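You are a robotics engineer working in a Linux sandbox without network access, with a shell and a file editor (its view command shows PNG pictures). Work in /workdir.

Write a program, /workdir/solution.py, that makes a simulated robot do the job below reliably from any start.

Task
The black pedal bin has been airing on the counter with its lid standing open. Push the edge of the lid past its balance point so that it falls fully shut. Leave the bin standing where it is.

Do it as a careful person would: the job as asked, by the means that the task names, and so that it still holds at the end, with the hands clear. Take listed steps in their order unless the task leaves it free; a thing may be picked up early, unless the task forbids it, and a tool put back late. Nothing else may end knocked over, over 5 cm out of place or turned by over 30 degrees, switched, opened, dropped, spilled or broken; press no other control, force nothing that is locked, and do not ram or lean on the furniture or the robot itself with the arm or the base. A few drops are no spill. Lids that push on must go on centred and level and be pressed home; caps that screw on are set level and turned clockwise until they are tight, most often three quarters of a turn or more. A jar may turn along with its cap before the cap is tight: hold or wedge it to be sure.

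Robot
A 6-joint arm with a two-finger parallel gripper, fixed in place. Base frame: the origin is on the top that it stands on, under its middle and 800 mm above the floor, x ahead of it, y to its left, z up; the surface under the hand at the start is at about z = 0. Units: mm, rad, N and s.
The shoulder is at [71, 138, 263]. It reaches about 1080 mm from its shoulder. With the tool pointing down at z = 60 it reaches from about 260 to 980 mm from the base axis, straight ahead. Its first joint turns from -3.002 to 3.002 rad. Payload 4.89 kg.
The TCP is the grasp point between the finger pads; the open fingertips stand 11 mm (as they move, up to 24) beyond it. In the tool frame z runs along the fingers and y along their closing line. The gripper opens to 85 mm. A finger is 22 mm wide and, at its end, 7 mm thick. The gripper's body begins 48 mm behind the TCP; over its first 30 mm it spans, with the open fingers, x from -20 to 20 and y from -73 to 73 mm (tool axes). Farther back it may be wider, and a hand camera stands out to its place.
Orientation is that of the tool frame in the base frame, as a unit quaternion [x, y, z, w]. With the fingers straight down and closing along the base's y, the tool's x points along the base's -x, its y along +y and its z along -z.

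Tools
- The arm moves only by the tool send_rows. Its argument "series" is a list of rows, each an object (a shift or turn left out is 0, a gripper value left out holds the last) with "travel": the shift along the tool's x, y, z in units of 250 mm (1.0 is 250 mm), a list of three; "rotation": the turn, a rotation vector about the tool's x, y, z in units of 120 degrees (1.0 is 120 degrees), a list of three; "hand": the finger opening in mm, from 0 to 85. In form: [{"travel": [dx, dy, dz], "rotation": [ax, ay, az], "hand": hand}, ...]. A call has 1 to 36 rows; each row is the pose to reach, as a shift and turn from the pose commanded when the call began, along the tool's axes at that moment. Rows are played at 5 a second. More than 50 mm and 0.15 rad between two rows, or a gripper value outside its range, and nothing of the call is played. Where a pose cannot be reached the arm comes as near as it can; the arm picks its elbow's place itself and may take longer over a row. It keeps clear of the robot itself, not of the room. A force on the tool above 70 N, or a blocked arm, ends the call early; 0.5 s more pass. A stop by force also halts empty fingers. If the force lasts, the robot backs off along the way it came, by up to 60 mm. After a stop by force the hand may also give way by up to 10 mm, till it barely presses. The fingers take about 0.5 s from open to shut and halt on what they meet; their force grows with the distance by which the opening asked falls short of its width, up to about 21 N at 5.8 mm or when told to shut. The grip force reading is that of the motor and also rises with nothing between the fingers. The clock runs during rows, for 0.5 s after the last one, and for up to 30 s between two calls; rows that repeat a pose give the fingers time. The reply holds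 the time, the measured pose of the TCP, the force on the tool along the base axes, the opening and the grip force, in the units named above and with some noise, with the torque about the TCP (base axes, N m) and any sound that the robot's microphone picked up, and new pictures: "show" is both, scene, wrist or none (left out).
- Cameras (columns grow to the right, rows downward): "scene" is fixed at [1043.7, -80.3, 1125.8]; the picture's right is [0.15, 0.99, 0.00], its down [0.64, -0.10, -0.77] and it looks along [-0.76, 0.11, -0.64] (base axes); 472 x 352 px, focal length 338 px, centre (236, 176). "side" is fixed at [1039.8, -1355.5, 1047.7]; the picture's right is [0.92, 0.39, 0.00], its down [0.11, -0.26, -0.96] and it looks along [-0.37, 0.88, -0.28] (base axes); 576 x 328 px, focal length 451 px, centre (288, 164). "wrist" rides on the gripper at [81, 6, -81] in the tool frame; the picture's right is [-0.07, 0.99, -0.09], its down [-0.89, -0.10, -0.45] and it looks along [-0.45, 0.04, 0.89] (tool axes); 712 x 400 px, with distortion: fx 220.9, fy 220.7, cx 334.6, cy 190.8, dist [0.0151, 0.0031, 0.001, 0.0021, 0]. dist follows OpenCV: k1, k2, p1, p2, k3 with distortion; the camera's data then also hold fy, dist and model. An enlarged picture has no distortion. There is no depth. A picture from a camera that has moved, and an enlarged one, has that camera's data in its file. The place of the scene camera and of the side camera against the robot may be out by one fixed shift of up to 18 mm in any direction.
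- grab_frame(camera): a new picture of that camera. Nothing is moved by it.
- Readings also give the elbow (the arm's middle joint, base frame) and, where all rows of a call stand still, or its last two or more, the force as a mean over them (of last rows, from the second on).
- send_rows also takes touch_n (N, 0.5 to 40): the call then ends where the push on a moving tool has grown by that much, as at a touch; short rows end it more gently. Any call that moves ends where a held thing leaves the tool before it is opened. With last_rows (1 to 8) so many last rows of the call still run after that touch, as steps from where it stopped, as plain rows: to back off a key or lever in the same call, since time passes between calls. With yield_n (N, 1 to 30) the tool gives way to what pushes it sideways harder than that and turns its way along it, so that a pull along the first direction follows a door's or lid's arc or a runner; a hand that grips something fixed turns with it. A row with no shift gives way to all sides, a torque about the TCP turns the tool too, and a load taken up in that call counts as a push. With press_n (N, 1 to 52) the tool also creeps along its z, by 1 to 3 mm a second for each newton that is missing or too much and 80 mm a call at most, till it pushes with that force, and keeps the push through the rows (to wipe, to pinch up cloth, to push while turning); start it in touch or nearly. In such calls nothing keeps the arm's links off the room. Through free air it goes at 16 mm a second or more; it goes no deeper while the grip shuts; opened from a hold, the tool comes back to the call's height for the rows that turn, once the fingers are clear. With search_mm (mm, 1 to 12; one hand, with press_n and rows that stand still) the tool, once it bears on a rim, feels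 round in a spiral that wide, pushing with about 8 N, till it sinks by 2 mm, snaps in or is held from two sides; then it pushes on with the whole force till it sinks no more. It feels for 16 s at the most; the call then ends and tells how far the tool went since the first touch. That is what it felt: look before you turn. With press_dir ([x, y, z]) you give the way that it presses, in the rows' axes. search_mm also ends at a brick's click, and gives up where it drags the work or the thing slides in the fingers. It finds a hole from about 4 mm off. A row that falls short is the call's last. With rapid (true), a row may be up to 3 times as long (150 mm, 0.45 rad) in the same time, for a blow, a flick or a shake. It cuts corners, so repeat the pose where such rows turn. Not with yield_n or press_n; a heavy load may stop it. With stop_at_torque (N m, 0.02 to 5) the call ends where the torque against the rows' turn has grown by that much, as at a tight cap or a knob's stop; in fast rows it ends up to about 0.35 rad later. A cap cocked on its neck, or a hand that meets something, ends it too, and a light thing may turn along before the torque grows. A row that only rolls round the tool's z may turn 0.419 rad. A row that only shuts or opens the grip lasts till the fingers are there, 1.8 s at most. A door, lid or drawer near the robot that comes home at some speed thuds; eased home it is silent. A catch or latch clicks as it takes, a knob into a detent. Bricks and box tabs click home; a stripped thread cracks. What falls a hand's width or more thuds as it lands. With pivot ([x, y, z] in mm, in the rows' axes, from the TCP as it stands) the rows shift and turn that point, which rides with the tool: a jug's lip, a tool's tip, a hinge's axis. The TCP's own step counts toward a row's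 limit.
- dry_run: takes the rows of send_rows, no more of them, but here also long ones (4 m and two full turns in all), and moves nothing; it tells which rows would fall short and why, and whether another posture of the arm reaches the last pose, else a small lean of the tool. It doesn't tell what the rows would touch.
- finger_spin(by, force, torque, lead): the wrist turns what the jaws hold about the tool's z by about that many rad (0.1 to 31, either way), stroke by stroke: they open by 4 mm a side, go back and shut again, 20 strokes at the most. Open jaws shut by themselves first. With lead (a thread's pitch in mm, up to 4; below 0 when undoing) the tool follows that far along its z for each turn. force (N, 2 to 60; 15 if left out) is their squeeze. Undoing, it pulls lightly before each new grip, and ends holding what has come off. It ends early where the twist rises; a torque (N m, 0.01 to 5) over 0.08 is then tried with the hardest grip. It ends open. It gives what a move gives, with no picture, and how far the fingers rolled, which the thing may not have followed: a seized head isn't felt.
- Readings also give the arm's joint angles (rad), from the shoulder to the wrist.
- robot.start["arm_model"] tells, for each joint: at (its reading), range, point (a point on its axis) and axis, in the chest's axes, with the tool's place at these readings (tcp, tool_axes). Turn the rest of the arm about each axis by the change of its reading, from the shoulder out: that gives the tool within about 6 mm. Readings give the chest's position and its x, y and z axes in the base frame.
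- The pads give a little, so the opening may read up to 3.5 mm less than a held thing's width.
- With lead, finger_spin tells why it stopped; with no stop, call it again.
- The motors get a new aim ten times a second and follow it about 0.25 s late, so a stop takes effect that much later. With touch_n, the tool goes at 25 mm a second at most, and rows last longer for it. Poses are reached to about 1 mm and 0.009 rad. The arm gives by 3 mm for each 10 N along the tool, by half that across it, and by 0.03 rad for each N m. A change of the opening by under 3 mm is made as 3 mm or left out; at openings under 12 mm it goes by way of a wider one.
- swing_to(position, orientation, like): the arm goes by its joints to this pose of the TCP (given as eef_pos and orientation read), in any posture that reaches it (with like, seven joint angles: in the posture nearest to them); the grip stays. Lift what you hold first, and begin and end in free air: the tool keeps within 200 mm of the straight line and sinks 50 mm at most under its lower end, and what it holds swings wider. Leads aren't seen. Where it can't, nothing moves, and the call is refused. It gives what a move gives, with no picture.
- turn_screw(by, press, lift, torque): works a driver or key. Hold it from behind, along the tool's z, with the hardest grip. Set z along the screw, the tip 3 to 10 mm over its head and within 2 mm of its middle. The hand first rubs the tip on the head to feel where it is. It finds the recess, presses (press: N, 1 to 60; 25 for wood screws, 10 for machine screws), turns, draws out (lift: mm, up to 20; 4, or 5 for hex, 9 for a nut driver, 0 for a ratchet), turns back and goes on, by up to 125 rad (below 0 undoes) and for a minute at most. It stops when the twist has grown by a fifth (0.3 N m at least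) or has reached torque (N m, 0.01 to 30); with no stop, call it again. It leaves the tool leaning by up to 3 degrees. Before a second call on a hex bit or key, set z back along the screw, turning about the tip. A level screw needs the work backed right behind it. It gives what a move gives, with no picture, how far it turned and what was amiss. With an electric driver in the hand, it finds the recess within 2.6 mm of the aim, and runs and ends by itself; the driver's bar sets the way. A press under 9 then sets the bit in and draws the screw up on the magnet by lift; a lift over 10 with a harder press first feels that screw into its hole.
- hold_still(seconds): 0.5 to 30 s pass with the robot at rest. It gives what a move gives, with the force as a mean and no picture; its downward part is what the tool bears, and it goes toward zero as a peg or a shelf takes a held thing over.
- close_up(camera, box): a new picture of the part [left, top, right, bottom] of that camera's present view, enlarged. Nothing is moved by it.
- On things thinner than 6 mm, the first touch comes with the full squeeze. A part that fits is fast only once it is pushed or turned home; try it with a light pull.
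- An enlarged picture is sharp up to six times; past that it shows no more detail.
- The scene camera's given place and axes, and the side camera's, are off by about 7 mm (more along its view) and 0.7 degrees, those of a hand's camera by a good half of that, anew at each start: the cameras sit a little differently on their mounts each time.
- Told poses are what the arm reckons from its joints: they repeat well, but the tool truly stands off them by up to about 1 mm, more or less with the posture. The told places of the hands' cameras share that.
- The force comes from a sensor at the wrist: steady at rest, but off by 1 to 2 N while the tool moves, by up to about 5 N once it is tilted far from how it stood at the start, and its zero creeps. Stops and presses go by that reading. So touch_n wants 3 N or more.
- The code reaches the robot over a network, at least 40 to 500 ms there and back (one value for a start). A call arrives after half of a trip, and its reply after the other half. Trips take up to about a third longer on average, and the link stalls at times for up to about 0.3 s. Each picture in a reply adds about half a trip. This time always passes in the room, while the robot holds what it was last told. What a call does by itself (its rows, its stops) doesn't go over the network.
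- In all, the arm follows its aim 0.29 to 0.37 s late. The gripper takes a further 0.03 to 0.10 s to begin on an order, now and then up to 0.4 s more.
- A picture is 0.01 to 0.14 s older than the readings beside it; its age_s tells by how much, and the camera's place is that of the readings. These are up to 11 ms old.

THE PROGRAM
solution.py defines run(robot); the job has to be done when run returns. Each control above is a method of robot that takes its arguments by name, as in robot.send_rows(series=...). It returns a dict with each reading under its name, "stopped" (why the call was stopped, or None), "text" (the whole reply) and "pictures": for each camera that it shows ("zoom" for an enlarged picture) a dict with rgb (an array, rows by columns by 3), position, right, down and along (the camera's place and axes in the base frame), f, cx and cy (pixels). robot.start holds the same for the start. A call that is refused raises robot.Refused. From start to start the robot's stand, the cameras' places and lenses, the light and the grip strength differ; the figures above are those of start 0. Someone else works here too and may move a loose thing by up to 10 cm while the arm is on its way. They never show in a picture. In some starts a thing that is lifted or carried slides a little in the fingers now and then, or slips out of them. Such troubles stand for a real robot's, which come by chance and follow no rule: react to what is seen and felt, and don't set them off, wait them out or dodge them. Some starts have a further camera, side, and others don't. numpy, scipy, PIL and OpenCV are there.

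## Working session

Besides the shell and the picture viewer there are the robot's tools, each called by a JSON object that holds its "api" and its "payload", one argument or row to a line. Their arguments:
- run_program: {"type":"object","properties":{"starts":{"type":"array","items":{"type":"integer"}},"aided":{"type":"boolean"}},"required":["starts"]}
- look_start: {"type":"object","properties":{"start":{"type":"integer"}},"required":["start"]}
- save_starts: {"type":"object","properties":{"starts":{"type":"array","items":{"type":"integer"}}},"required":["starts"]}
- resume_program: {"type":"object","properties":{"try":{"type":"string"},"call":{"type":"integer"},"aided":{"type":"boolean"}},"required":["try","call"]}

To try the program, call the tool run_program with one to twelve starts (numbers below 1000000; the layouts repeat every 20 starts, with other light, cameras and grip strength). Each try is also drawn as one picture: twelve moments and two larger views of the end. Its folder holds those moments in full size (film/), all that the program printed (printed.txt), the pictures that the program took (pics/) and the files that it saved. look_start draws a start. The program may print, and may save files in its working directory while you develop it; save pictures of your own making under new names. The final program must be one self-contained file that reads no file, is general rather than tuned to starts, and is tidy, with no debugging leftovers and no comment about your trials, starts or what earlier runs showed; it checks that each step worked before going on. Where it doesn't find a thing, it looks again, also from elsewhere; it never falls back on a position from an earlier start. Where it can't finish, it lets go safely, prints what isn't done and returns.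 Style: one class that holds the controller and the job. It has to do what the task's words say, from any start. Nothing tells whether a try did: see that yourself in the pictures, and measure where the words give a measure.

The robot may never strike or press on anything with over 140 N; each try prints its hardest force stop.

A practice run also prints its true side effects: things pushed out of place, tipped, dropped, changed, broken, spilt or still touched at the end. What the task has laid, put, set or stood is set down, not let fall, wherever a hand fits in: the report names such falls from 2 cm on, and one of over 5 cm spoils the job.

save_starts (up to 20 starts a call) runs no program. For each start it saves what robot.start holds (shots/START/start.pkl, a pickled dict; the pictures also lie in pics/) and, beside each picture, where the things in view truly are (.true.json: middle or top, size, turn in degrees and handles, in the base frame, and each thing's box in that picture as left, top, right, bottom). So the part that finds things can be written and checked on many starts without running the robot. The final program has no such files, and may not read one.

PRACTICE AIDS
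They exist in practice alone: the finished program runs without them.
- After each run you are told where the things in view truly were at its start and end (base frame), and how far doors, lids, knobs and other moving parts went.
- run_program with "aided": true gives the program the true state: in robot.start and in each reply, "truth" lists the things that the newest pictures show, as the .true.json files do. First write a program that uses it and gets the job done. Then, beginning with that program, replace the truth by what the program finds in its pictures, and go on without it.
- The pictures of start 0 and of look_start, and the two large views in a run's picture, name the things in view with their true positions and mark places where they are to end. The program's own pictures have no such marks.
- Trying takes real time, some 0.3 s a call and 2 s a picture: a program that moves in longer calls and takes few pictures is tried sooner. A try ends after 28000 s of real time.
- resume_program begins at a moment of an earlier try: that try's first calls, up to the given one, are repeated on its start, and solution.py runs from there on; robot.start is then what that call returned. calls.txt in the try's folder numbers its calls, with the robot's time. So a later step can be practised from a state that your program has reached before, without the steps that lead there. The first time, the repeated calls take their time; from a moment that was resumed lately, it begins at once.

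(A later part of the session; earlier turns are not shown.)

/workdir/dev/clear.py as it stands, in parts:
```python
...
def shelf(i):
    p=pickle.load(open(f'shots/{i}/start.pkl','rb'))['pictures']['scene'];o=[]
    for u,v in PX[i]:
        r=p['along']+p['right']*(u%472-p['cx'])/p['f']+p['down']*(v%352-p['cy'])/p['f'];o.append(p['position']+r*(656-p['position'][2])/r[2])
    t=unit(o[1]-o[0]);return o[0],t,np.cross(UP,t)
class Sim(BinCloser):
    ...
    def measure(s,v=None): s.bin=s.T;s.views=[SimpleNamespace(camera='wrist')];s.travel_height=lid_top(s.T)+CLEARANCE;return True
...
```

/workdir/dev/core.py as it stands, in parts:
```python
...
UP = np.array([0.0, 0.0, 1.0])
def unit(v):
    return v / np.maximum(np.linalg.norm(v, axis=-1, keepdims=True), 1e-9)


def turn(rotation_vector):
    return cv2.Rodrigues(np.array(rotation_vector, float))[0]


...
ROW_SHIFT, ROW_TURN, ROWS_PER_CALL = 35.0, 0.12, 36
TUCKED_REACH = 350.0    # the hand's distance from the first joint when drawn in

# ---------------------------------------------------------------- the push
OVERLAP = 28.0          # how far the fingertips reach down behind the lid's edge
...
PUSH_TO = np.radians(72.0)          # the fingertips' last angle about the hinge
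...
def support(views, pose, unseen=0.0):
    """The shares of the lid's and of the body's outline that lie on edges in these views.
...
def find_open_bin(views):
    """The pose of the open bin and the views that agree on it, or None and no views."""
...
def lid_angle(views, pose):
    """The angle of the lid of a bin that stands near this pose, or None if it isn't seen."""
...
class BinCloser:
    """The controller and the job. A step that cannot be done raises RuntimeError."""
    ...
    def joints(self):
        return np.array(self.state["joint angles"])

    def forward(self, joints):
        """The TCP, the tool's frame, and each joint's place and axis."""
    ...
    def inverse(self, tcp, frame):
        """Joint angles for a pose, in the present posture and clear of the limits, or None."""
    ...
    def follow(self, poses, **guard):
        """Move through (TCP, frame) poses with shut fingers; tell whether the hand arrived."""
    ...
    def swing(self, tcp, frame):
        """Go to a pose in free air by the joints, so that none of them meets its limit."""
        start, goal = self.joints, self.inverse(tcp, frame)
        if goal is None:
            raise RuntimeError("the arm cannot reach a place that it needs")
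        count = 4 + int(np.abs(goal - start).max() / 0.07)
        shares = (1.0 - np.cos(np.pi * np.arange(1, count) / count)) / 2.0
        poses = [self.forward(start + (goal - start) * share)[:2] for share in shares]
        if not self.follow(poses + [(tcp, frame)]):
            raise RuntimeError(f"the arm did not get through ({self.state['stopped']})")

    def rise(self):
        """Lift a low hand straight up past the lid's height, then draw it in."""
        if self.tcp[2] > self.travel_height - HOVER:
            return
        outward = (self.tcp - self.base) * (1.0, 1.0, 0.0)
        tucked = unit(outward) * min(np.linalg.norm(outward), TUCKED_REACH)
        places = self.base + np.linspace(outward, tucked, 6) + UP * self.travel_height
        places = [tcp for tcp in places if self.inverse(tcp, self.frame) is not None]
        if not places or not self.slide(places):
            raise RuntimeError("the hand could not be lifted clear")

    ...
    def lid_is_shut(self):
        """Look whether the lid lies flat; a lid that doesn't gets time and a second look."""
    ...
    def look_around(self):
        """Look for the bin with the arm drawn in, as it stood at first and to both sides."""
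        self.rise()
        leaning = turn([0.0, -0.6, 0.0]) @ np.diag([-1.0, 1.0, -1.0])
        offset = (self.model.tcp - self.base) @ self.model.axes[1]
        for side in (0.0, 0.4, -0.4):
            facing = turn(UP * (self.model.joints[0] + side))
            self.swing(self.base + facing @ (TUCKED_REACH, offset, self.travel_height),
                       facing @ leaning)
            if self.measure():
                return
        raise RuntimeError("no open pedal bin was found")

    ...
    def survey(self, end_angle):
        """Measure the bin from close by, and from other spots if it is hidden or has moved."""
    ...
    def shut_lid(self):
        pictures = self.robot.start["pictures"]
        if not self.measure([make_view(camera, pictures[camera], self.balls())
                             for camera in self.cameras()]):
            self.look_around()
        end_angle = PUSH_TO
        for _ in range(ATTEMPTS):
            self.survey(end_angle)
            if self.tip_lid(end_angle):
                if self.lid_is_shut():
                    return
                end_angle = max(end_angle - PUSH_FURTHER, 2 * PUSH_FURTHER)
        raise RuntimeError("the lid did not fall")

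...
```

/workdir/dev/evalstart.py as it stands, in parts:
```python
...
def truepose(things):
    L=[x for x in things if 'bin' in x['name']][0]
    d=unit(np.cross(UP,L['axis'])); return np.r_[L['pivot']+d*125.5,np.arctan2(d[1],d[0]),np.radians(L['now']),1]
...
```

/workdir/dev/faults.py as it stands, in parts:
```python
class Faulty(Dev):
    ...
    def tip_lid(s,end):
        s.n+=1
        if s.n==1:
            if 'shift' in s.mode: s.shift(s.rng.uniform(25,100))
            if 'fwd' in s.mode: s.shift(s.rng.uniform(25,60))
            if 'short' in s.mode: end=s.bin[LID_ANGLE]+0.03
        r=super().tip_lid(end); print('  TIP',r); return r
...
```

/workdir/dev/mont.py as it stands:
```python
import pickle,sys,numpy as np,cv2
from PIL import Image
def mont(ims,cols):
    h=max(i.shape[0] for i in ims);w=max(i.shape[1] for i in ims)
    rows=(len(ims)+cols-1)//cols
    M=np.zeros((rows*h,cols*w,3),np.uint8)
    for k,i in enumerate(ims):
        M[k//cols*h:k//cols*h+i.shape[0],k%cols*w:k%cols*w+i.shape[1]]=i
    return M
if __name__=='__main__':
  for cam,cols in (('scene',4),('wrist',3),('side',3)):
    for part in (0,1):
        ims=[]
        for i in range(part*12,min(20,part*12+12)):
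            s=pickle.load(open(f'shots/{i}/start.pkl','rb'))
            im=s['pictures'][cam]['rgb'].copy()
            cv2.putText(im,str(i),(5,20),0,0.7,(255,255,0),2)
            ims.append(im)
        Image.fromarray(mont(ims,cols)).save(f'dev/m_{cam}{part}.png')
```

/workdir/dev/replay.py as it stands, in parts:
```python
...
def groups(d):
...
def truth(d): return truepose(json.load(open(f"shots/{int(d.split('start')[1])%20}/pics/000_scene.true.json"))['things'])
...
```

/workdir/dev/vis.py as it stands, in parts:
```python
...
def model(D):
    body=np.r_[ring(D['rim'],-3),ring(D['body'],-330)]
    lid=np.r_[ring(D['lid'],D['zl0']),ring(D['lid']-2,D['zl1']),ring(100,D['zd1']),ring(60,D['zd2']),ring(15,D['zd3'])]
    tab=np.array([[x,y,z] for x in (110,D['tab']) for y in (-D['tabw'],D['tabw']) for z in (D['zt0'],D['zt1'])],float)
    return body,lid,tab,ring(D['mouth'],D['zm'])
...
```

View /workdir/dev/a.png

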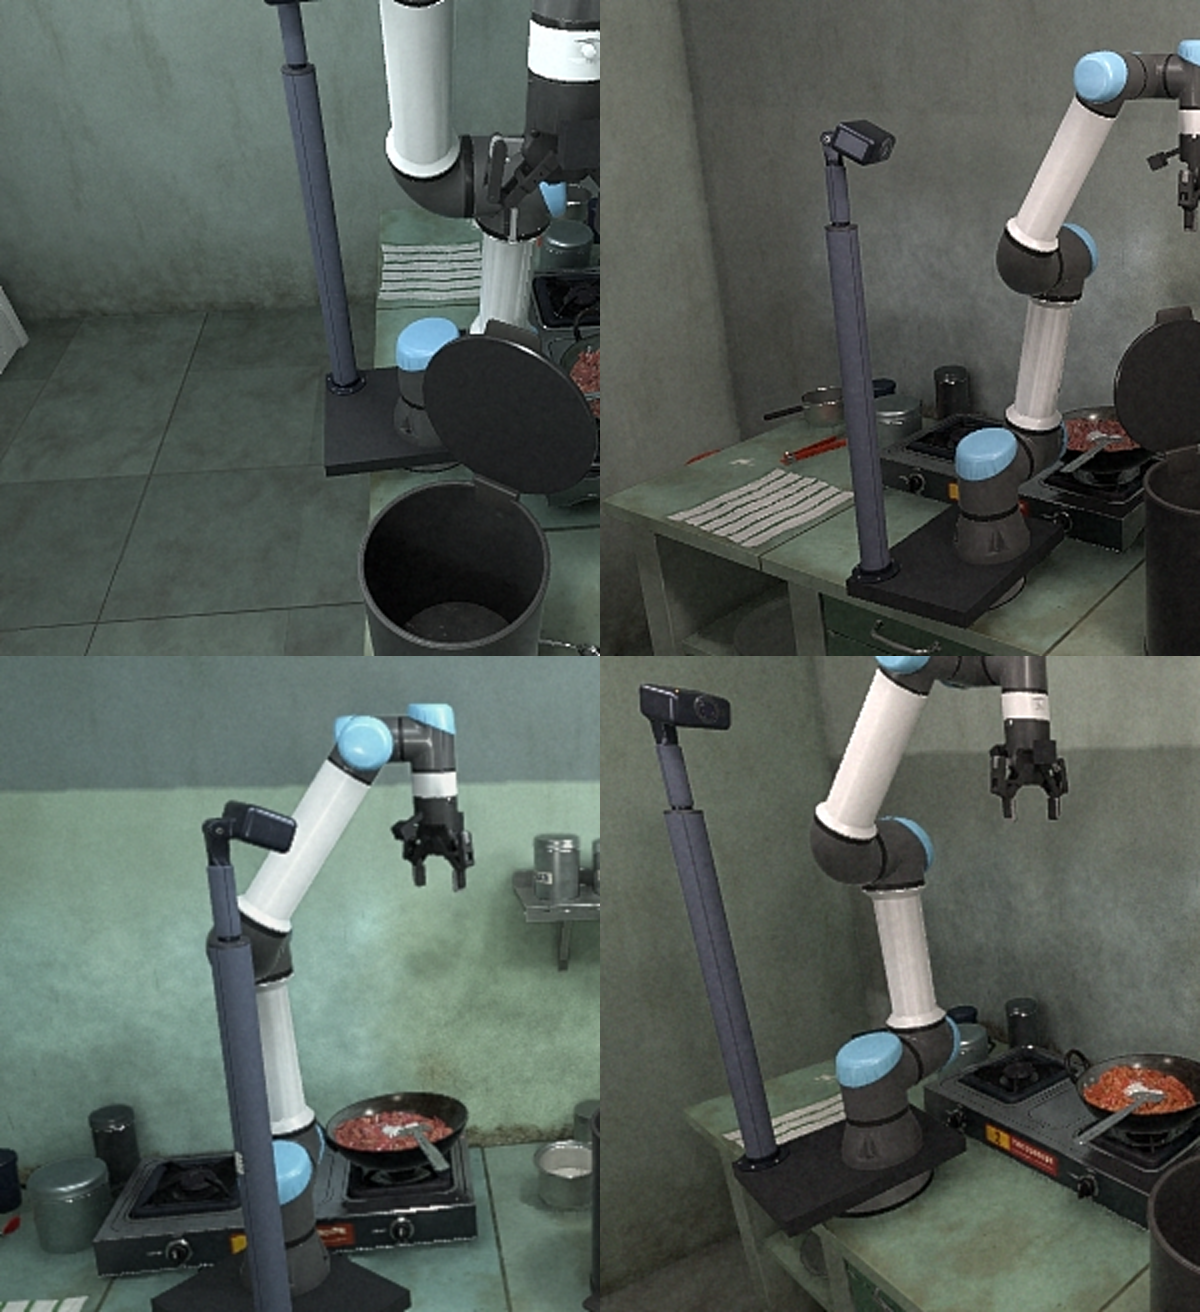

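```bash
cd /workdir && cat > dev/mast.py <<'E'
import sys;sys.path.insert(0,'dev')
from clear import *
import glob
S={}
for p in glob.glob('shots/*/start.pkl'): S[int(p.split('/')[1])]=pickle.load(open(p,'rb'))
for p in glob.glob('runs/*/log.pkl'):
    if int(p[5:8])>2: S[int(p.split('start')[1].split('/')[0])]=pickle.load(open(p,'rb'))[0][1]
def tri(obs):
    A=np.zeros((3,3));b=np.zeros(3)
    for i,c,u,v in obs:
        p=S[i]['pictures'][c];r=unit(p['along']+p['right']*(u-p['cx'])/p['f']+p['down']*(v-p['cy'])/p['f']);M=np.eye(3)-np.outer(r,r);A+=M;b+=M@p['position']
    return np.linalg.solve(A,b)
foot=tri([(0,'scene',172.5,191),(0,'side',137.5,285),(5,'side',80,250)]);head=tri([(0,'side',131,71),(18,'side',130,86),(5,'side',43,25)])
M=np.r_[np.linspace(foot,[*foot[:2],head[2]],40),[head]]
def mastgap(c,q):
    P=c.forward(np.array(q))[2];A=np.r_[np.linspace(P[3],P[4],20),np.linspace(P[4],P[5],5)]
    return np.linalg.norm(A[:,None]-M,axis=2).min()
class Sim2(Sim):
    def balls(s): s.G.append(mastgap(s,s.joints));return super().balls()
if __name__=='__main__':
    if sys.argv[1]=='0':
        print(foot,head)
        c=BinCloser(SimpleNamespace(start=S[0]))
        print('blocked at',mastgap(c,[-1.651, 0.213, 0.0, 0.356, 0.688, 1.573, -1.333]),mastgap(c,[0.572, -0.424, 0.0, 1.316, 1.494, 1.574, -0.005]))
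    for l in range(int(sys.argv[1]),20,2):
        T=truepose(json.load(open(f'shots/{l}/pics/000_scene.true.json'))['things']);o=[]
        for i in sorted(S):
            if i%20==l:
                r=SimpleNamespace(start=S[i]);c=Sim2(r);r.hold_still=lambda **k:c.state;c.T=T;c.B=[];c.bad=0;c.phase=0;c.G=[mastgap(c,c.joints)]
                c.measure();c.survey(PUSH_TO);c.tip_lid(PUSH_TO);o.append(f'{i}:{c.G[0]:.0f}>{min(c.G):.0f}')
        print(l,*o,flush=True)
E
export OMP_NUM_THREADS=1; echo 0 1 | xargs -n1 -P2 python3 dev/mast.py | sort -n
```

```text
0 0:287>195 20:201>195 100:226>194 220:225>195 5040:201>194
[ -68.4703018  -187.22818907  131.9978787 ] [ -17.86006327 -157.19410825  928.88502601]
blocked at 102.66811688453986 101.51334686937186
1 1:98>98 21:211>197 201:139>139 221:167>167 5041:167>167
2 2:204>197 22:169>169 102:144>144 202:208>197 5042:180>180
3 3:106>106 23:174>174 103:205>205 203:227>227 223:94>94 5043:196>196
4 4:106>106 24:200>193 104:103>103 204:207>193 5044:145>145
5 5:217>217 25:218>218 105:146>146 205:217>217 5045:165>165
6 6:220>199 26:162>162 106:174>174 206:153>153 5046:143>143
7 7:128>128 27:198>193 107:208>193 207:150>150 5047:154>154
8 8:150>150 28:85>85 108:214>214 208:179>179 228:101>101 5048:123>123
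9 9:203>203 29:209>197 109:188>188 209:209>197 5049:185>185
10 10:206>184 30:211>184 110:114>114 210:130>130 5050:138>138
11 11:228>228 31:236>236 111:265>265 211:221>221 5051:250>250
12 12:213>196 32:201>201 112:213>196 212:212>196 232:141>141 5052:213>196
13 13:207>190 33:170>170 113:207>190 213:207>190 5053:189>189
14 14:214>214 34:142>142 114:183>183 214:220>220 5054:219>219
15 15:156>156 35:131>131 115:181>181 215:120>120 5055:153>153
16 16:138>138 36:140>140 116:166>166 216:210>198 5056:210>198
17 17:163>163 37:206>206 117:150>150 217:126>126 5057:217>217
18 18:187>187 38:99>99 118:168>168 218:198>197 5058:172>172
19 19:119>119 39:211>196 119:150>150 219:122>122 5059:211>196
```

```bash
cd /workdir && python3 - <<'E'
s=open('dev/core.py').read()
old=s[s.index('        """Go to a pose in free air by the joints'):s.index('    def rise(self):')]
new='''        """Go to a pose in free air by the joints, so that none of them meets its limit.

        A forearm that stands by the robot's mast is first turned away from it.
        """
        goal = self.inverse(tcp, frame)
        if goal is None:
            raise RuntimeError("the arm cannot reach a place that it needs")
        off_mast = np.r_[max(self.joints[0], FREE_HEADINGS[0]), self.joints[1:]]
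        poses = []
        for start, end in ((self.joints, off_mast), (off_mast, goal)):
            phases = np.linspace(0.0, np.pi, 2 + int(np.abs(end - start).max() / 0.05))[1:-1]
            poses += [self.forward(start + (end - start) * share)[:2]
                      for share in (1.0 - np.cos(phases)) / 2.0]
        if not self.follow(poses + [(tcp, frame)]):
            raise RuntimeError("the arm did not get through to the bin")

'''
s=s.replace(old,new)
s=s.replace('''TUCKED_REACH = 350.0    # the hand's distance from the first joint when drawn in
''','''TUCKED_REACH = 350.0            # the hand's distance from the first joint when drawn in
FREE_HEADINGS = (-1.2, 0.35)    # first-joint angles at which the drawn-in arm clears the mast
''')
s=s.replace("facing = turn(UP * (self.model.joints[0] + side))","facing = turn(UP * np.clip(heading + side, *FREE_HEADINGS))")
s=s.replace('''        for side in (0.0, 0.4, -0.4):
''','''        heading = np.clip(self.model.joints[0], *FREE_HEADINGS)
        for side in (0.0, 0.4, -0.4):
''')
open('dev/core.py','w').write(s)
E
cat > dev/mast2.py <<'E'
from mast import *
for l in range(int(sys.argv[1]),20,2):
    T=truepose(json.load(open(f'shots/{l}/pics/000_scene.true.json'))['things']);out=[];o,t,n=shelf(l)
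    for i in sorted(S):
        if i%20==l:
            r=SimpleNamespace(start=S[i]);c=Sim2(r);r.hold_still=lambda **k:c.state;c.T=T;c.B=[];c.bad=0;c.phase=0;c.G=[mastgap(c,c.joints)]
            c.measure=lambda:False
            try: c.look_around()
            except RuntimeError as e:
                if 'no open' not in str(e): print(e)
            del c.measure
            c.measure();c.survey(PUSH_TO)
            B=np.vstack([b for _,b in c.B]);L=np.c_[(B[:,:3]-o)@t,(B[:,:3]-o)@n,B[:,2]]
            ds=(np.linalg.norm(L-np.clip(L,(0,0,540),(720,200,800)),axis=1)-B[:,3]).min(); dw=(170-L[:,1]-B[:,3]).min()
            out.append(f'{i}:{c.G[0]:.0f}>{min(c.G):.0f} s{ds:.0f} w{dw:.0f} |')
    print(l,*out,flush=True)
E
export OMP_NUM_THREADS=1; echo 0 1 | xargs -n1 -P2 python3 dev/mast2.py | sort -n;  echo 0 1 | xargs -n1 -P2 python3 dev/clear.py | sort -n
```

```text
0 0:287>145 s144 w282 | 20:201>140 s144 w276 | 100:226>139 s139 w276 | 220:225>140 s144 w276 | 5040:201>139 s144 w277 |
1 1:98>98 s213 w310 | 21:211>139 s166 w48 | 201:139>138 s213 w310 | 221:167>141 s213 w306 | 5041:167>141 s213 w306 |
2 2:204>163 s224 w234 | 22:169>141 s236 w303 | 102:144>141 s244 w341 | 202:208>140 s128 w70 | 5042:180>141 s231 w283 |
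3 3:106>106 s204 w310 | 23:174>141 s204 w305 | 103:205>165 s197 w234 | 203:227>180 s173 w197 | 223:94>94 s204 w311 | 5043:196>151 s204 w256 |
4 4:106>106 s282 w327 | 24:200>158 s263 w216 | 104:103>103 s282 w327 | 204:207>139 s138 w52 | 5044:145>139 s282 w327 |
5 5:217>140 s288 w265 | 25:218>139 s289 w266 | 105:146>141 s291 w260 | 205:217>139 s290 w267 | 5045:165>141 s291 w260 |
6 6:220>178 s196 w194 | 26:162>141 s217 w289 | 106:174>141 s211 w289 | 206:153>139 s244 w288 | 5046:143>139 s244 w288 |
7 7:128>128 s249 w345 | 27:198>155 s218 w262 | 107:208>167 s213 w244 | 207:150>141 s237 w345 | 5047:154>141 s233 w345 |
8 8:150>139 s260 w325 | 28:85>85 s260 w326 | 108:214>176 s226 w220 | 208:179>141 s239 w289 | 228:101>101 s259 w325 | 5048:123>123 s260 w325 |
9 9:203>163 s264 w241 | 29:209>140 s149 w68 | 109:188>141 s272 w268 | 209:209>139 s149 w68 | 5049:185>141 s276 w274 |
10 10:206>163 s207 w222 | 30:211>139 s131 w49 | 110:114>114 s232 w328 | 210:130>130 s232 w328 | 5050:138>137 s232 w329 |
11 11:228>182 s446 w574 | 31:236>135 s446 w580 | 111:265>125 s374 w442 | 211:221>139 s446 w574 | 5051:250>130 s397 w511 |
12 12:213>139 s171 w68 | 32:201>160 s206 w255 | 112:213>140 s172 w69 | 212:212>139 s172 w69 | 232:141>138 s207 w346 | 5052:213>140 s172 w68 |
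13 13:207>139 s118 w42 | 33:170>141 s244 w261 | 113:207>165 s237 w201 | 213:207>139 s118 w43 | 5053:189>143 s235 w226 |
14 14:214>176 s216 w228 | 34:142>138 s233 w315 | 114:183>141 s233 w297 | 214:220>171 s136 w201 | 5054:219>171 s135 w201 |
15 15:156>141 s272 w326 | 35:131>131 s286 w326 | 115:181>140 s264 w302 | 215:120>120 s286 w327 | 5055:153>139 s287 w327 |
16 16:138>138 s296 w342 | 36:140>139 s296 w342 | 116:166>141 s292 w326 | 216:210>140 s197 w69 | 5056:210>140 s197 w69 |
17 17:163>140 s224 w314 | 37:206>165 s223 w241 | 117:150>141 s224 w314 | 217:126>126 s224 w315 | 5057:217>166 s208 w196 |
18 18:187>141 s280 w346 | 38:99>99 s280 w399 | 118:168>141 s280 w391 | 218:198>154 s279 w324 | 5058:172>141 s279 w380 |
19 19:119>119 s242 w276 | 39:211>139 s121 w27 | 119:150>139 s243 w276 | 219:122>122 s243 w276 | 5059:211>139 s121 w27 |
0 [(227, '362/384', 62, 27, 0), (222, '362/369', 29, 27, 0), (222, '362/370', 29, 27, 0)]
1 [(163, '333/407', 46, 7, 0), (143, '42/42', 46, 7, 0), (163, '333/367', 46, 7, 0)]
2 [(144, '312/312', 40, 19, 0), (144, '314/389', 40, 19, 0), (144, '314/388', 40, 19, 0)]
3 [(159, '329/403', 41, 10, 0), (159, '329/370', 41, 10, 0), (159, '310/362', 41, 10, 0)]
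4 [(137, '307/417', 39, 23, 0), (137, '293/293', 39, 23, 0), (137, '307/402', 39, 23, 0)]
5 [(119, '267/267', 49, 21, 0), (119, '273/273', 49, 21, 0), (119, '289/403', 49, 21, 0)]
6 [(122, '276/276', 43, 18, 0), (122, '292/356', 43, 18, 0), (122, '292/404', 43, 18, 0)]
7 [(138, '308/446', 42, 20, 0), (138, '308/354', 42, 20, 0), (138, '308/400', 42, 20, 0)]
8 [(240, '382/418', 49, 27, 0), (240, '382/429', 49, 27, 0), (240, '382/396', 49, 27, 0)]
9 [(188, '316/316', 53, 27, 0), (117, '65/65', 53, 27, 0), (188, '357/370', 53, 27, 0)]
10 [(139, '299/299', 42, 21, 0), (100, '46/46', 42, 21, 0), (139, '309/386', 42, 21, 0)]
11 [(203, '373/689', 46, 18, 0), (203, '373/591', 46, 18, 0), (203, '373/509', 46, 18, 0)]
12 [(136, '62/62', 48, 8, 0), (136, '306/342', 48, 8, 0), (136, '62/62', 48, 8, 0)]
13 [(78, '40/40', 42, 20, 0), (80, '250/361', 42, 20, 0), (80, '250/309', 42, 20, 0)]
14 [(171, '304/317', 43, 20, 0), (208, '362/391', 43, 20, 0), (135, '213/213', 43, 20, 0)]
15 [(173, '343/389', 41, 23, 0), (173, '343/399', 41, 23, 0), (173, '343/425', 41, 23, 0)]
16 [(152, '322/434', 46, 23, 0), (152, '322/433', 46, 23, 0), (152, '66/66', 46, 23, 0)]
17 [(160, '330/378', 43, 14, 0), (160, '304/338', 43, 14, 0), (160, '196/196', 43, 14, 0)]
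18 [(240, '397/452', 45, 21, 0), (240, '410/494', 45, 21, 0), (240, '409/455', 45, 21, 0)]
19 [(162, '330/363', 51, 27, 0), (89, '21/21', 51, 27, 0), (89, '21/21', 51, 27, 0)]
```

```bash
cd /workdir && (cat dev/core.py dev/suffix.py dev/faults.py; echo "MODES=['noside blind3']") > solution.py
```

```text
(no output)
```

{"api": "run_program", "payload": {
  "starts": [215,216,111,28,223,39],
  "aided": true
}}

```text
start 215: the program ran to its end; ended at 53 s after 20 calls; force stops 0; side effects: none; picture: runs/011_start215/film.png
truly, at the start (base frame, mm): pedal bin lid middle [594.0, -338.0, 466.0], turned to 94.0 degrees (shut 0.0, open 94.0)
truly, at the end (base frame, mm): pedal bin lid middle [553.0, -481.0, 356.0], turned to -0.0 degrees (shut 0.0, open 94.0)
truly, parts that move: pedal bin lid turns from 0 (shut) to 94 (open) degrees: 94 at the start, -0 to 94 on the way, -0 at the end
FAULT noside blind3
  MEASURE True err [-1  3 -2] y1.1 a-0.2 s1.011 sc[0.84 0.89] wr[0.51 0.95]
  MEASURE True err [4 0 0] y0.4 a-0.2 s1.008 sc[0.8 0.9] wr[0.63 0.95]
   TRUE [588.0, -360.0, 341.0] [-0.96, 0.28, 0.0] 24.8
   TRUE [588.0, -360.0, 341.0] [-0.96, 0.28, 0.0] -0.0
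  TIP True
  SHUTFIT 1.0 [0.97 0.32]
Done: the lid has fallen shut and the hand is clear.

start 216: the program ran to its end; ended at 56 s after 21 calls; force stops 0; side effects: none; picture: runs/011_start216/film.png
truly, at the start (base frame, mm): pedal bin lid middle [643.0, -464.0, 472.0], turned to 90.6 degrees (shut 0.0, open 94.0); kadai pan middle [457.0, 105.0, 193.0], turned -47.0 degrees; steel spatula middle [392.0, -54.0, 217.0], turned 54.0 degrees
truly, at the end (base frame, mm): pedal bin lid middle [511.0, -516.0, 360.0], turned to -0.0 degrees (shut 0.0, open 94.0)
truly, parts that move: pedal bin lid turns from 0 (shut) to 94 (open) degrees: 90.6 at the start, -0 to 90.6 on the way, -0 at the end
FAULT noside blind3
  MEASURE True err [-6 10 -3] y-0.7 a0.5 s1.007 sc[0.96 0.9 ] wr[0.63 0.94]
  MEASURE True err [-6  5 -3] y-0.7 a0.3 s1.004 sc[0.92 0.9 ] wr[0.59 0.94]
   TRUE [628.0, -469.0, 346.0] [-0.37, 0.93, 0.0] 39.4
   TRUE [628.0, -469.0, 346.0] [-0.37, 0.93, 0.0] -0.0
  TIP True
  SHUTFIT 1.0 [0.95 0.78]
Done: the lid has fallen shut and the hand is clear.

start 111: the program ran to its end; ended at 50 s after 19 calls; force stops 0; side effects: none; picture: runs/011_start111/film.png
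truly, at the start (base frame, mm): pedal bin lid middle [465.0, 698.0, 470.0], turned to 94.0 degrees (shut 0.0, open 94.0)
truly, at the end (base frame, mm): pedal bin lid middle [588.0, 614.0, 359.0], turned to -0.0 degrees (shut 0.0, open 94.0)
truly, parts that move: pedal bin lid turns from 0 (shut) to 94 (open) degrees: 94 at the start, -0 to 94 on the way, -0 at the end
FAULT noside blind3
  MEASURE True err [-11  -8   8] y0.6 a-0.4 s1.000 sc[0.88 0.92]
  MEASURE True err [ 0  5 -6] y0.5 a-0.2 s1.002 sc[0.83 0.93] wr[0.5  0.81]
   TRUE [484.0, 685.0, 345.0] [-0.57, -0.82, 0.0] 19.3
   TRUE [484.0, 685.0, 345.0] [-0.57, -0.82, 0.0] -0.0
  TIP True
  SHUTFIT -0.3 [0.78 0.93]
Done: the lid has fallen shut and the hand is clear.

start 28: the program ran to its end; ended at 46 s after 20 calls; force stops 0; side effects: none; picture: runs/011_start28/film.png
truly, at the start (base frame, mm): pedal bin lid middle [480.0, -332.0, 468.0], turned to 89.0 degrees (shut 0.0, open 94.0)
truly, at the end (base frame, mm): pedal bin lid middle [508.0, -467.0, 356.0], turned to -0.0 degrees (shut 0.0, open 94.0)
truly, parts that move: pedal bin lid turns from 0 (shut) to 94 (open) degrees: 89 at the start, -0 to 89 on the way, -0 at the end
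FAULT noside blind3
  MEASURE True err [-3  4  2] y-0.1 a-0.4 s1.018 sc[0.84 0.9 ] wr[0.68 0.88]
  MEASURE True err [-2  0  9] y-0.3 a-0.6 s1.012 sc[0.86 0.91] wr[0.71 1.  ]
   TRUE [483.0, -344.0, 341.0] [-0.98, -0.2, 0.0] 57.0
   TRUE [483.0, -344.0, 341.0] [-0.98, -0.2, 0.0] -0.0
  TIP True
  SHUTFIT 1.2 [0.87 0.3 ]
Done: the lid has fallen shut and the hand is clear.

start 223: the program ran to its end; ended at 66 s after 21 calls; force stops 0; side effects: none; picture: runs/011_start223/film.png
truly, at the start (base frame, mm): pedal bin lid middle [718.0, -484.0, 466.0], turned to 91.7 degrees (shut 0.0, open 94.0)
truly, at the end (base frame, mm): pedal bin lid middle [575.0, -468.0, 355.0], turned to -0.0 degrees (shut 0.0, open 94.0); suji canister lid middle [867.0, 3.0, 776.0], turned -59.0 degrees; suji canister middle [867.0, 3.0, 716.0], turned -59.0 degrees
truly, parts that move: pedal bin lid turns from 0 (shut) to 94 (open) degrees: 91.7 at the start, -0 to 91.7 on the way, -0 at the end
FAULT noside blind3
  MEASURE True err [  0 -11  -2] y0.1 a-0.0 s0.995 sc[0.91 0.82] wr[0.93 0.88]
  MEASURE True err [-1 -3  2] y0.1 a-0.6 s0.992 sc[0.92 0.79] wr[0.63 0.79]
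   TRUE [701.0, -482.0, 340.0] [0.11, 0.99, 0.0] 50.6
   TRUE [701.0, -482.0, 340.0] [0.11, 0.99, 0.0] -0.0
  TIP True
  SHUTFIT 0.2 [0.88 0.62]
Done: the lid has fallen shut and the hand is clear.

start 39: the program ran to its end; ended at 52 s after 20 calls; force stops 0; side effects: none; picture: runs/011_start39/film.png
truly, at the start (base frame, mm): pedal bin lid middle [536.0, -359.0, 471.0], turned to 89.7 degrees (shut 0.0, open 94.0); kadai pan middle [447.0, 126.0, 192.0], turned -46.0 degrees; steel spatula middle [385.0, -35.0, 216.0], turned 55.0 degrees
truly, at the end (base frame, mm): pedal bin lid middle [517.0, -497.0, 359.0], turned to -0.0 degrees (shut 0.0, open 94.0); suji canister middle [817.0, -50.0, 721.0], turned -30.0 degrees
truly, parts that move: pedal bin lid turns from 0 (shut) to 94 (open) degrees: 89.7 at the start, -0 to 89.7 on the way, -0 at the end
FAULT noside blind3
  MEASURE True err [-1 12 -9] y-0.8 a-1.1 s0.990 sc[0.64 0.96] wr[0.91 0.75]
  MEASURE True err [ 5  3 -5] y0.1 a-1.2 s0.993 sc[0.62 0.96] wr[0.83 1.  ]
   TRUE [534.0, -372.0, 345.0] [-0.99, 0.14, 0.0] 25.9
   TRUE [534.0, -372.0, 345.0] [-0.99, 0.14, 0.0] -0.0
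  TIP True
  SHUTFIT -0.1 [0.76 0.83]
Done: the lid has fallen shut and the hand is clear.
```

```bash
cd /workdir && cat > dev/evalfalse.py <<'E'
import sys;sys.path.insert(0,'dev')
from replay import *
import glob
rng=np.random.default_rng(1)
ds=sorted(os.path.dirname(p) for p in glob.glob('runs/*/log.pkl') if int(p[5:8])>=7)
for d in ds[int(sys.argv[1])::2]:
    c,G=groups(d);T=truth(d)
    S=[g for g in G[1:] if g[-1].camera=='wrist']
    if len(S)<2: continue
    V=[v for v in S[-2] if v.camera!='side']
    p,A=find_open_bin(V);o=[]
    for h in (0,10,20,35):
        a=rng.uniform(0,6.3);m=rng.uniform(40,100)
        r=lid_angle(A,p+[m*np.cos(a),m*np.sin(a),0,np.radians(h)*rng.choice([-1,1]),0,0]);o.append(None if r is None else round(np.degrees(r)))
    q,B=find_open_bin(S[-1])
    print(d[5:],o,'FP' if q is not None else '',*[f'{v.camera}{np.round(support([v],q),2)}' for v in B],flush=True)
E
export OMP_NUM_THREADS=1; echo 0 1 | xargs -n1 -P2 python3 dev/evalfalse.py | sort
```

```text
007_start100 [None, None, None, None] 
007_start105 [87, None, None, None] 
007_start110 [94, None, None, None] 
007_start113 [94, None, None, None] 
007_start115 [94, None, None, None] 
007_start116 [90, None, None, 1] 
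007_start118 [89, None, None, None] 
007_start39 [90, None, None, None] 
008_start0 [94, None, None, None] 
008_start100 [93, None, None, None] 
008_start119 [89, None, None, None] 
008_start20 [94, None, None, None] 
008_start29 [94, None, None, None] 
008_start8 [88, 88, None, None] 
009_start201 [94, 94, None, None] 
009_start202 [95, None, None, None] 
009_start203 [91, 91, None, None] 
009_start204 [90, None, None, None] 
009_start205 [88, 87, None, None] 
009_start206 [94, 94, None, None] 
009_start207 [94, None, None, None] 
009_start208 [87, None, None, None] 
009_start209 [93, None, None, None] 
009_start210 [94, None, None, None] 
009_start211 [94, 94, None, None] 
009_start212 [89, 89, None, None] 
010_start213 [93, None, None, None] 
010_start214 [87, None, None, None] 
010_start217 [94, 94, None, -2] 
010_start218 [89, None, None, None] 
010_start219 [89, None, None, None] 
010_start220 [94, None, None, None] 
010_start221 [93, 93, None, None] 
010_start223 [93, 94, None, -1] 
010_start228 [89, 89, None, None] 
010_start232 [94, 94, None, None] 
011_start111 [95, 95, None, None] 
011_start215 [94, None, None, -8] 
011_start216 [91, None, None, None] 
011_start223 [91, None, None, None] 
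011_start28 [88, None, None, None] 
011_start39 [88, None, None, None] 
```

```bash
cd /workdir && python3 - <<'E'
s=open('dev/core.py').read()
s=s.replace('''            if self.tip_lid(end_angle):
                if self.lid_is_shut():
                    return
                end_angle''','''            pushed = self.tip_lid(end_angle)
            if pushed or not self.measure():    # a mere touch may have tipped it, too
                if self.lid_is_shut():
                    return
                end_angle''')
open('dev/core.py','w').write(s)
E
cp dev/core.py solution.py; python3 -m pyflakes solution.py 2>&1 | head; awk 'length>99' solution.py; wc -l solution.py
python3 - <<'E'
import re
s=open('/workdir/solution.py').read()
for n in set(re.findall(r'\b[A-Z][A-Z_]+\b',s))|set(re.findall(r'def (\w+)',s)):
    if len(re.findall(r'\b'+n+r'\b',s))<2: print('once',n)
E
grep -n -i -E "truth|open\(|pickle|start [0-9]|layout|trial" solution.py
```

```text
python3.13: No module named pyflakes
676 solution.py
once INTER_LINEAR
once BORDER_REPLICATE
once __init__
285:        stepped, trial_errors = unpack(step)
290:                             trial_errors[view.camera])
```

{"api": "run_program", "payload": {
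  "starts": [7300,7321,7342,7363,7384,7405,7426,7447,7468,7489]
}}

```text
start 7300: the program ran to its end; ended at 38 s after 19 calls; force stops 0; side effects: none; picture: runs/012_start7300/film.png
truly, at the start (base frame, mm): pedal bin lid middle [426.0, 74.0, 474.0], turned to 94.0 degrees (shut 0.0, open 94.0); steel spatula middle [157.0, 243.0, 220.0], turned 97.0 degrees
truly, at the end (base frame, mm): pedal bin lid middle [544.0, -17.0, 363.0], turned to -0.0 degrees (shut 0.0, open 94.0)
truly, parts that move: pedal bin lid turns from 0 (shut) to 94 (open) degrees: 94 at the start, -0 to 94 on the way, -0 at the end
Done: the lid has fallen shut and the hand is clear.

start 7321: the program ran to its end; ended at 59 s after 20 calls; force stops 0; side effects: none; picture: runs/012_start7321/film.png
truly, at the start (base frame, mm): pedal bin lid middle [695.0, -552.0, 472.0], turned to 94.0 degrees (shut 0.0, open 94.0)
truly, at the end (base frame, mm): pedal bin lid middle [546.0, -537.0, 361.0], turned to -0.0 degrees (shut 0.0, open 94.0); suji canister lid middle [836.0, -89.0, 783.0], turned -101.0 degrees; suji canister middle [836.0, -89.0, 723.0], turned -101.0 degrees
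truly, parts that move: pedal bin lid turns from 0 (shut) to 94 (open) degrees: 94 at the start, -0 to 94 on the way, -0 at the end
Done: the lid has fallen shut and the hand is clear.

start 7342: the program ran to its end; ended at 45 s after 19 calls; force stops 0; side effects: none; picture: runs/012_start7342/film.png
truly, at the start (base frame, mm): pedal bin lid middle [593.0, -432.0, 471.0], turned to 94.0 degrees (shut 0.0, open 94.0)
truly, at the end (base frame, mm): pedal bin lid middle [470.0, -517.0, 361.0], turned to -0.0 degrees (shut 0.0, open 94.0)
truly, parts that move: pedal bin lid turns from 0 (shut) to 94 (open) degrees: 94 at the start, -0 to 94 on the way, -0 at the end
Done: the lid has fallen shut and the hand is clear.

start 7363: the program ran to its end; ended at 60 s after 20 calls; force stops 0; side effects: none; picture: runs/012_start7363/film.png
truly, at the start (base frame, mm): pedal bin lid middle [719.0, -484.0, 466.0], turned to 91.7 degrees (shut 0.0, open 94.0)
truly, at the end (base frame, mm): pedal bin lid middle [575.0, -468.0, 355.0], turned to -0.0 degrees (shut 0.0, open 94.0); suji canister lid middle [867.0, 3.0, 776.0], turned -59.0 degrees; suji canister middle [867.0, 3.0, 716.0], turned -59.0 degrees
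truly, parts that move: pedal bin lid turns from 0 (shut) to 94 (open) degrees: 91.7 at the start, -0 to 91.7 on the way, -0 at the end
Done: the lid has fallen shut and the hand is clear.

start 7384: the program ran to its end; ended at 39 s after 19 calls; force stops 0; side effects: none; picture: runs/012_start7384/film.png
truly, at the start (base frame, mm): pedal bin lid middle [606.0, -493.0, 469.0], turned to 89.2 degrees (shut 0.0, open 94.0)
truly, at the end (base frame, mm): pedal bin lid middle [495.0, -576.0, 357.0], turned to -0.0 degrees (shut 0.0, open 94.0)
truly, parts that move: pedal bin lid turns from 0 (shut) to 94 (open) degrees: 89.2 at the start, -0 to 89.2 on the way, -0 at the end
Done: the lid has fallen shut and the hand is clear.

start 7405: the program ran to its end; ended at 45 s after 19 calls; force stops 0; side effects: none; picture: runs/012_start7405/film.png
truly, at the start (base frame, mm): pedal bin lid middle [909.0, 195.0, 466.0], turned to 87.1 degrees (shut 0.0, open 94.0)
truly, at the end (base frame, mm): pedal bin lid middle [891.0, 63.0, 354.0], turned to -0.0 degrees (shut 0.0, open 94.0)
truly, parts that move: pedal bin lid turns from 0 (shut) to 94 (open) degrees: 87.1 at the start, -0 to 87.1 on the way, -0 at the end
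Done: the lid has fallen shut and the hand is clear.

start 7426: the program ran to its end; ended at 49 s after 20 calls; force stops 0; side effects: none; picture: runs/012_start7426/film.png
truly, at the start (base frame, mm): pedal bin lid middle [679.0, -365.0, 467.0], turned to 94.0 degrees (shut 0.0, open 94.0); steel spatula middle [376.0, 21.0, 214.0], turned 61.0 degrees; suji canister middle [802.0, 44.0, 718.0], turned -55.0 degrees; kadai pan middle [420.0, 187.0, 189.0], turned -40.0 degrees; suji canister lid middle [802.0, 44.0, 778.0], turned -55.0 degrees
truly, at the end (base frame, mm): pedal bin lid middle [538.0, -412.0, 357.0], turned to -0.0 degrees (shut 0.0, open 94.0)
truly, parts that move: pedal bin lid turns from 0 (shut) to 94 (open) degrees: 94 at the start, -0 to 94 on the way, -0 at the end
Done: the lid has fallen shut and the hand is clear.

start 7447: the program ran to its end; ended at 47 s after 19 calls; force stops 0; side effects: none; picture: runs/012_start7447/film.png
truly, at the start (base frame, mm): pedal bin lid middle [580.0, -318.0, 466.0], turned to 94.0 degrees (shut 0.0, open 94.0)
truly, at the end (base frame, mm): pedal bin lid middle [510.0, -449.0, 355.0], turned to -0.0 degrees (shut 0.0, open 94.0)
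truly, parts that move: pedal bin lid turns from 0 (shut) to 94 (open) degrees: 94 at the start, -0 to 94 on the way, -0 at the end
Done: the lid has fallen shut and the hand is clear.

start 7468: the program ran to its end; ended at 44 s after 19 calls; force stops 0; side effects: none; picture: runs/012_start7468/film.png
truly, at the start (base frame, mm): pedal bin lid middle [480.0, -332.0, 468.0], turned to 89.0 degrees (shut 0.0, open 94.0)
truly, at the end (base frame, mm): pedal bin lid middle [508.0, -467.0, 356.0], turned to -0.0 degrees (shut 0.0, open 94.0)
truly, parts that move: pedal bin lid turns from 0 (shut) to 94 (open) degrees: 89 at the start, -0 to 89 on the way, -0 at the end
Done: the lid has fallen shut and the hand is clear.

start 7489: the program ran to its end; ended at 48 s after 19 calls; force stops 0; side effects: none; picture: runs/012_start7489/film.png
truly, at the start (base frame, mm): pedal bin lid middle [549.0, -409.0, 467.0], turned to 94.0 degrees (shut 0.0, open 94.0)
truly, at the end (base frame, mm): pedal bin lid middle [538.0, -558.0, 357.0], turned to -0.0 degrees (shut 0.0, open 94.0)
truly, parts that move: pedal bin lid turns from 0 (shut) to 94 (open) degrees: 94 at the start, -0 to 94 on the way, -0 at the end
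Done: the lid has fallen shut and the hand is clear.
```

{"api": "run_program", "payload": {
  "starts": [7510,7531,7552,7573,7594,7615,7636,7657,7678,7699]
}}

```text
start 7510: the program ran to its end; ended at 45 s after 20 calls; force stops 0; side effects: none; picture: runs/013_start7510/film.png
truly, at the start (base frame, mm): pedal bin lid middle [549.0, -342.0, 472.0], turned to 94.0 degrees (shut 0.0, open 94.0); kadai pan middle [452.0, 150.0, 194.0], turned -48.0 degrees; steel spatula middle [383.0, -8.0, 218.0], turned 53.0 degrees; pan support middle [461.0, 140.0, 106.0], turned -48.0 degrees
truly, at the end (base frame, mm): pedal bin lid middle [486.0, -476.0, 361.0], turned to -0.0 degrees (shut 0.0, open 94.0)
truly, parts that move: pedal bin lid turns from 0 (shut) to 94 (open) degrees: 94 at the start, -0 to 94 on the way, -0 at the end
Done: the lid has fallen shut and the hand is clear.

start 7531: the program ran to its end; ended at 45 s after 18 calls; force stops 0; side effects: none; picture: runs/013_start7531/film.png
truly, at the start (base frame, mm): pedal bin lid middle [465.0, 698.0, 470.0], turned to 94.0 degrees (shut 0.0, open 94.0)
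truly, at the end (base frame, mm): pedal bin lid middle [588.0, 614.0, 359.0], turned to -0.0 degrees (shut 0.0, open 94.0)
truly, parts that move: pedal bin lid turns from 0 (shut) to 94 (open) degrees: 94 at the start, -0 to 94 on the way, -0 at the end
Done: the lid has fallen shut and the hand is clear.

start 7552: the program ran to its end; ended at 62 s after 19 calls; force stops 0; side effects: none; picture: runs/013_start7552/film.png
truly, at the start (base frame, mm): pedal bin lid middle [713.0, -528.0, 473.0], turned to 94.0 degrees (shut 0.0, open 94.0)
truly, at the end (base frame, mm): pedal bin lid middle [564.0, -524.0, 363.0], turned to -0.0 degrees (shut 0.0, open 94.0); suji canister lid middle [873.0, -70.0, 785.0], turned -90.0 degrees; suji canister middle [873.0, -70.0, 725.0], turned -90.0 degrees
truly, parts that move: pedal bin lid turns from 0 (shut) to 94 (open) degrees: 94 at the start, -0 to 94 on the way, -0 at the end
Done: the lid has fallen shut and the hand is clear.

start 7573: the program ran to its end; ended at 47 s after 19 calls; force stops 0; side effects: none; picture: runs/013_start7573/film.png
truly, at the start (base frame, mm): pedal bin lid middle [608.0, -467.0, 471.0], turned to 94.0 degrees (shut 0.0, open 94.0)
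truly, at the end (base frame, mm): pedal bin lid middle [490.0, -558.0, 360.0], turned to -0.0 degrees (shut 0.0, open 94.0)
truly, parts that move: pedal bin lid turns from 0 (shut) to 94 (open) degrees: 94 at the start, -0 to 94 on the way, -0 at the end
Done: the lid has fallen shut and the hand is clear.

start 7594: the program ran to its end; ended at 61 s after 20 calls; force stops 0; side effects: none; picture: runs/013_start7594/film.png
truly, at the start (base frame, mm): pedal bin lid middle [663.0, -468.0, 471.0], turned to 86.9 degrees (shut 0.0, open 94.0)
truly, at the end (base frame, mm): pedal bin lid middle [531.0, -450.0, 359.0], turned to -0.0 degrees (shut 0.0, open 94.0); suji canister lid middle [806.0, 12.0, 781.0], turned -53.0 degrees; suji canister middle [806.0, 12.0, 721.0], turned -53.0 degrees; besan canister lid middle [911.0, -81.0, 766.0], turned -85.0 degrees
truly, parts that move: pedal bin lid turns from 0 (shut) to 94 (open) degrees: 86.9 at the start, -0 to 86.9 on the way, -0 at the end
Done: the lid has fallen shut and the hand is clear.

start 7615: the program ran to its end; ended at 45 s after 19 calls; force stops 0; side effects: none; picture: runs/013_start7615/film.png
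truly, at the start (base frame, mm): pedal bin lid middle [594.0, -338.0, 466.0], turned to 94.0 degrees (shut 0.0, open 94.0)
truly, at the end (base frame, mm): pedal bin lid middle [553.0, -481.0, 356.0], turned to -0.0 degrees (shut 0.0, open 94.0)
truly, parts that move: pedal bin lid turns from 0 (shut) to 94 (open) degrees: 94 at the start, -0 to 94 on the way, -0 at the end
Done: the lid has fallen shut and the hand is clear.

start 7636: the program ran to its end; ended at 49 s after 20 calls; force stops 0; side effects: none; picture: runs/013_start7636/film.png
truly, at the start (base frame, mm): pedal bin lid middle [643.0, -464.0, 472.0], turned to 90.6 degrees (shut 0.0, open 94.0); kadai pan middle [457.0, 105.0, 193.0], turned -47.0 degrees; steel spatula middle [392.0, -54.0, 217.0], turned 54.0 degrees
truly, at the end (base frame, mm): pedal bin lid middle [511.0, -516.0, 360.0], turned to -0.0 degrees (shut 0.0, open 94.0)
truly, parts that move: pedal bin lid turns from 0 (shut) to 94 (open) degrees: 90.6 at the start, -0 to 90.6 on the way, -0 at the end
Done: the lid has fallen shut and the hand is clear.

start 7657: the program ran to its end; ended at 57 s after 20 calls; force stops 0; side effects: none; picture: runs/013_start7657/film.png
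truly, at the start (base frame, mm): pedal bin lid middle [683.0, -438.0, 466.0], turned to 94.0 degrees (shut 0.0, open 94.0)
truly, at the end (base frame, mm): pedal bin lid middle [534.0, -427.0, 356.0], turned to -0.0 degrees (shut 0.0, open 94.0); suji canister lid middle [821.0, 37.0, 777.0], turned 1.0 degrees; suji canister middle [821.0, 37.0, 717.0], turned 1.0 degrees; besan canister lid middle [904.0, -69.0, 762.0], turned -13.0 degrees; besan canister middle [904.0, -69.0, 710.0], turned -13.0 degrees
truly, parts that move: pedal bin lid turns from 0 (shut) to 94 (open) degrees: 94 at the start, -0 to 94 on the way, -0 at the end
Done: the lid has fallen shut and the hand is clear.

start 7678: the program ran to its end; ended at 51 s after 20 calls; force stops 0; side effects: none; picture: runs/013_start7678/film.png
truly, at the start (base frame, mm): pedal bin lid middle [663.0, -491.0, 473.0], turned to 88.8 degrees (shut 0.0, open 94.0); kadai pan middle [454.0, 133.0, 194.0], turned -45.0 degrees; steel spatula middle [394.0, -28.0, 218.0], turned 56.0 degrees; pan support middle [463.0, 124.0, 106.0], turned -45.0 degrees
truly, at the end (base frame, mm): pedal bin lid middle [526.0, -485.0, 361.0], turned to -0.0 degrees (shut 0.0, open 94.0); suji canister lid middle [824.0, -46.0, 783.0], turned -101.0 degrees; suji canister middle [824.0, -46.0, 723.0], turned -101.0 degrees
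truly, parts that move: pedal bin lid turns from 0 (shut) to 94 (open) degrees: 88.8 at the start, -0 to 88.8 on the way, -0 at the end
Done: the lid has fallen shut and the hand is clear.

start 7699: the program ran to its end; ended at 47 s after 19 calls; force stops 0; side effects: none; picture: runs/013_start7699/film.png
truly, at the start (base frame, mm): pedal bin lid middle [536.0, -359.0, 471.0], turned to 89.7 degrees (shut 0.0, open 94.0)
truly, at the end (base frame, mm): pedal bin lid middle [517.0, -497.0, 359.0], turned to -0.0 degrees (shut 0.0, open 94.0)
truly, parts that move: pedal bin lid turns from 0 (shut) to 94 (open) degrees: 89.7 at the start, -0 to 89.7 on the way, -0 at the end
Done: the lid has fallen shut and the hand is clear.
```

```bash
cd /workdir && python3 - <<'E'
import sys;sys.path.insert(0,'dev')
from mont import mont
import glob,numpy as np
from PIL import Image
ims=[np.array(Image.open(d+'/film.png').convert('RGB').crop((52,600,588,1000)).resize((348,260))) for d in sorted(glob.glob('runs/01[23]_*'))]
Image.fromarray(mont(ims,5)).save('dev/a.png')
E
```

```text
(no output)
```

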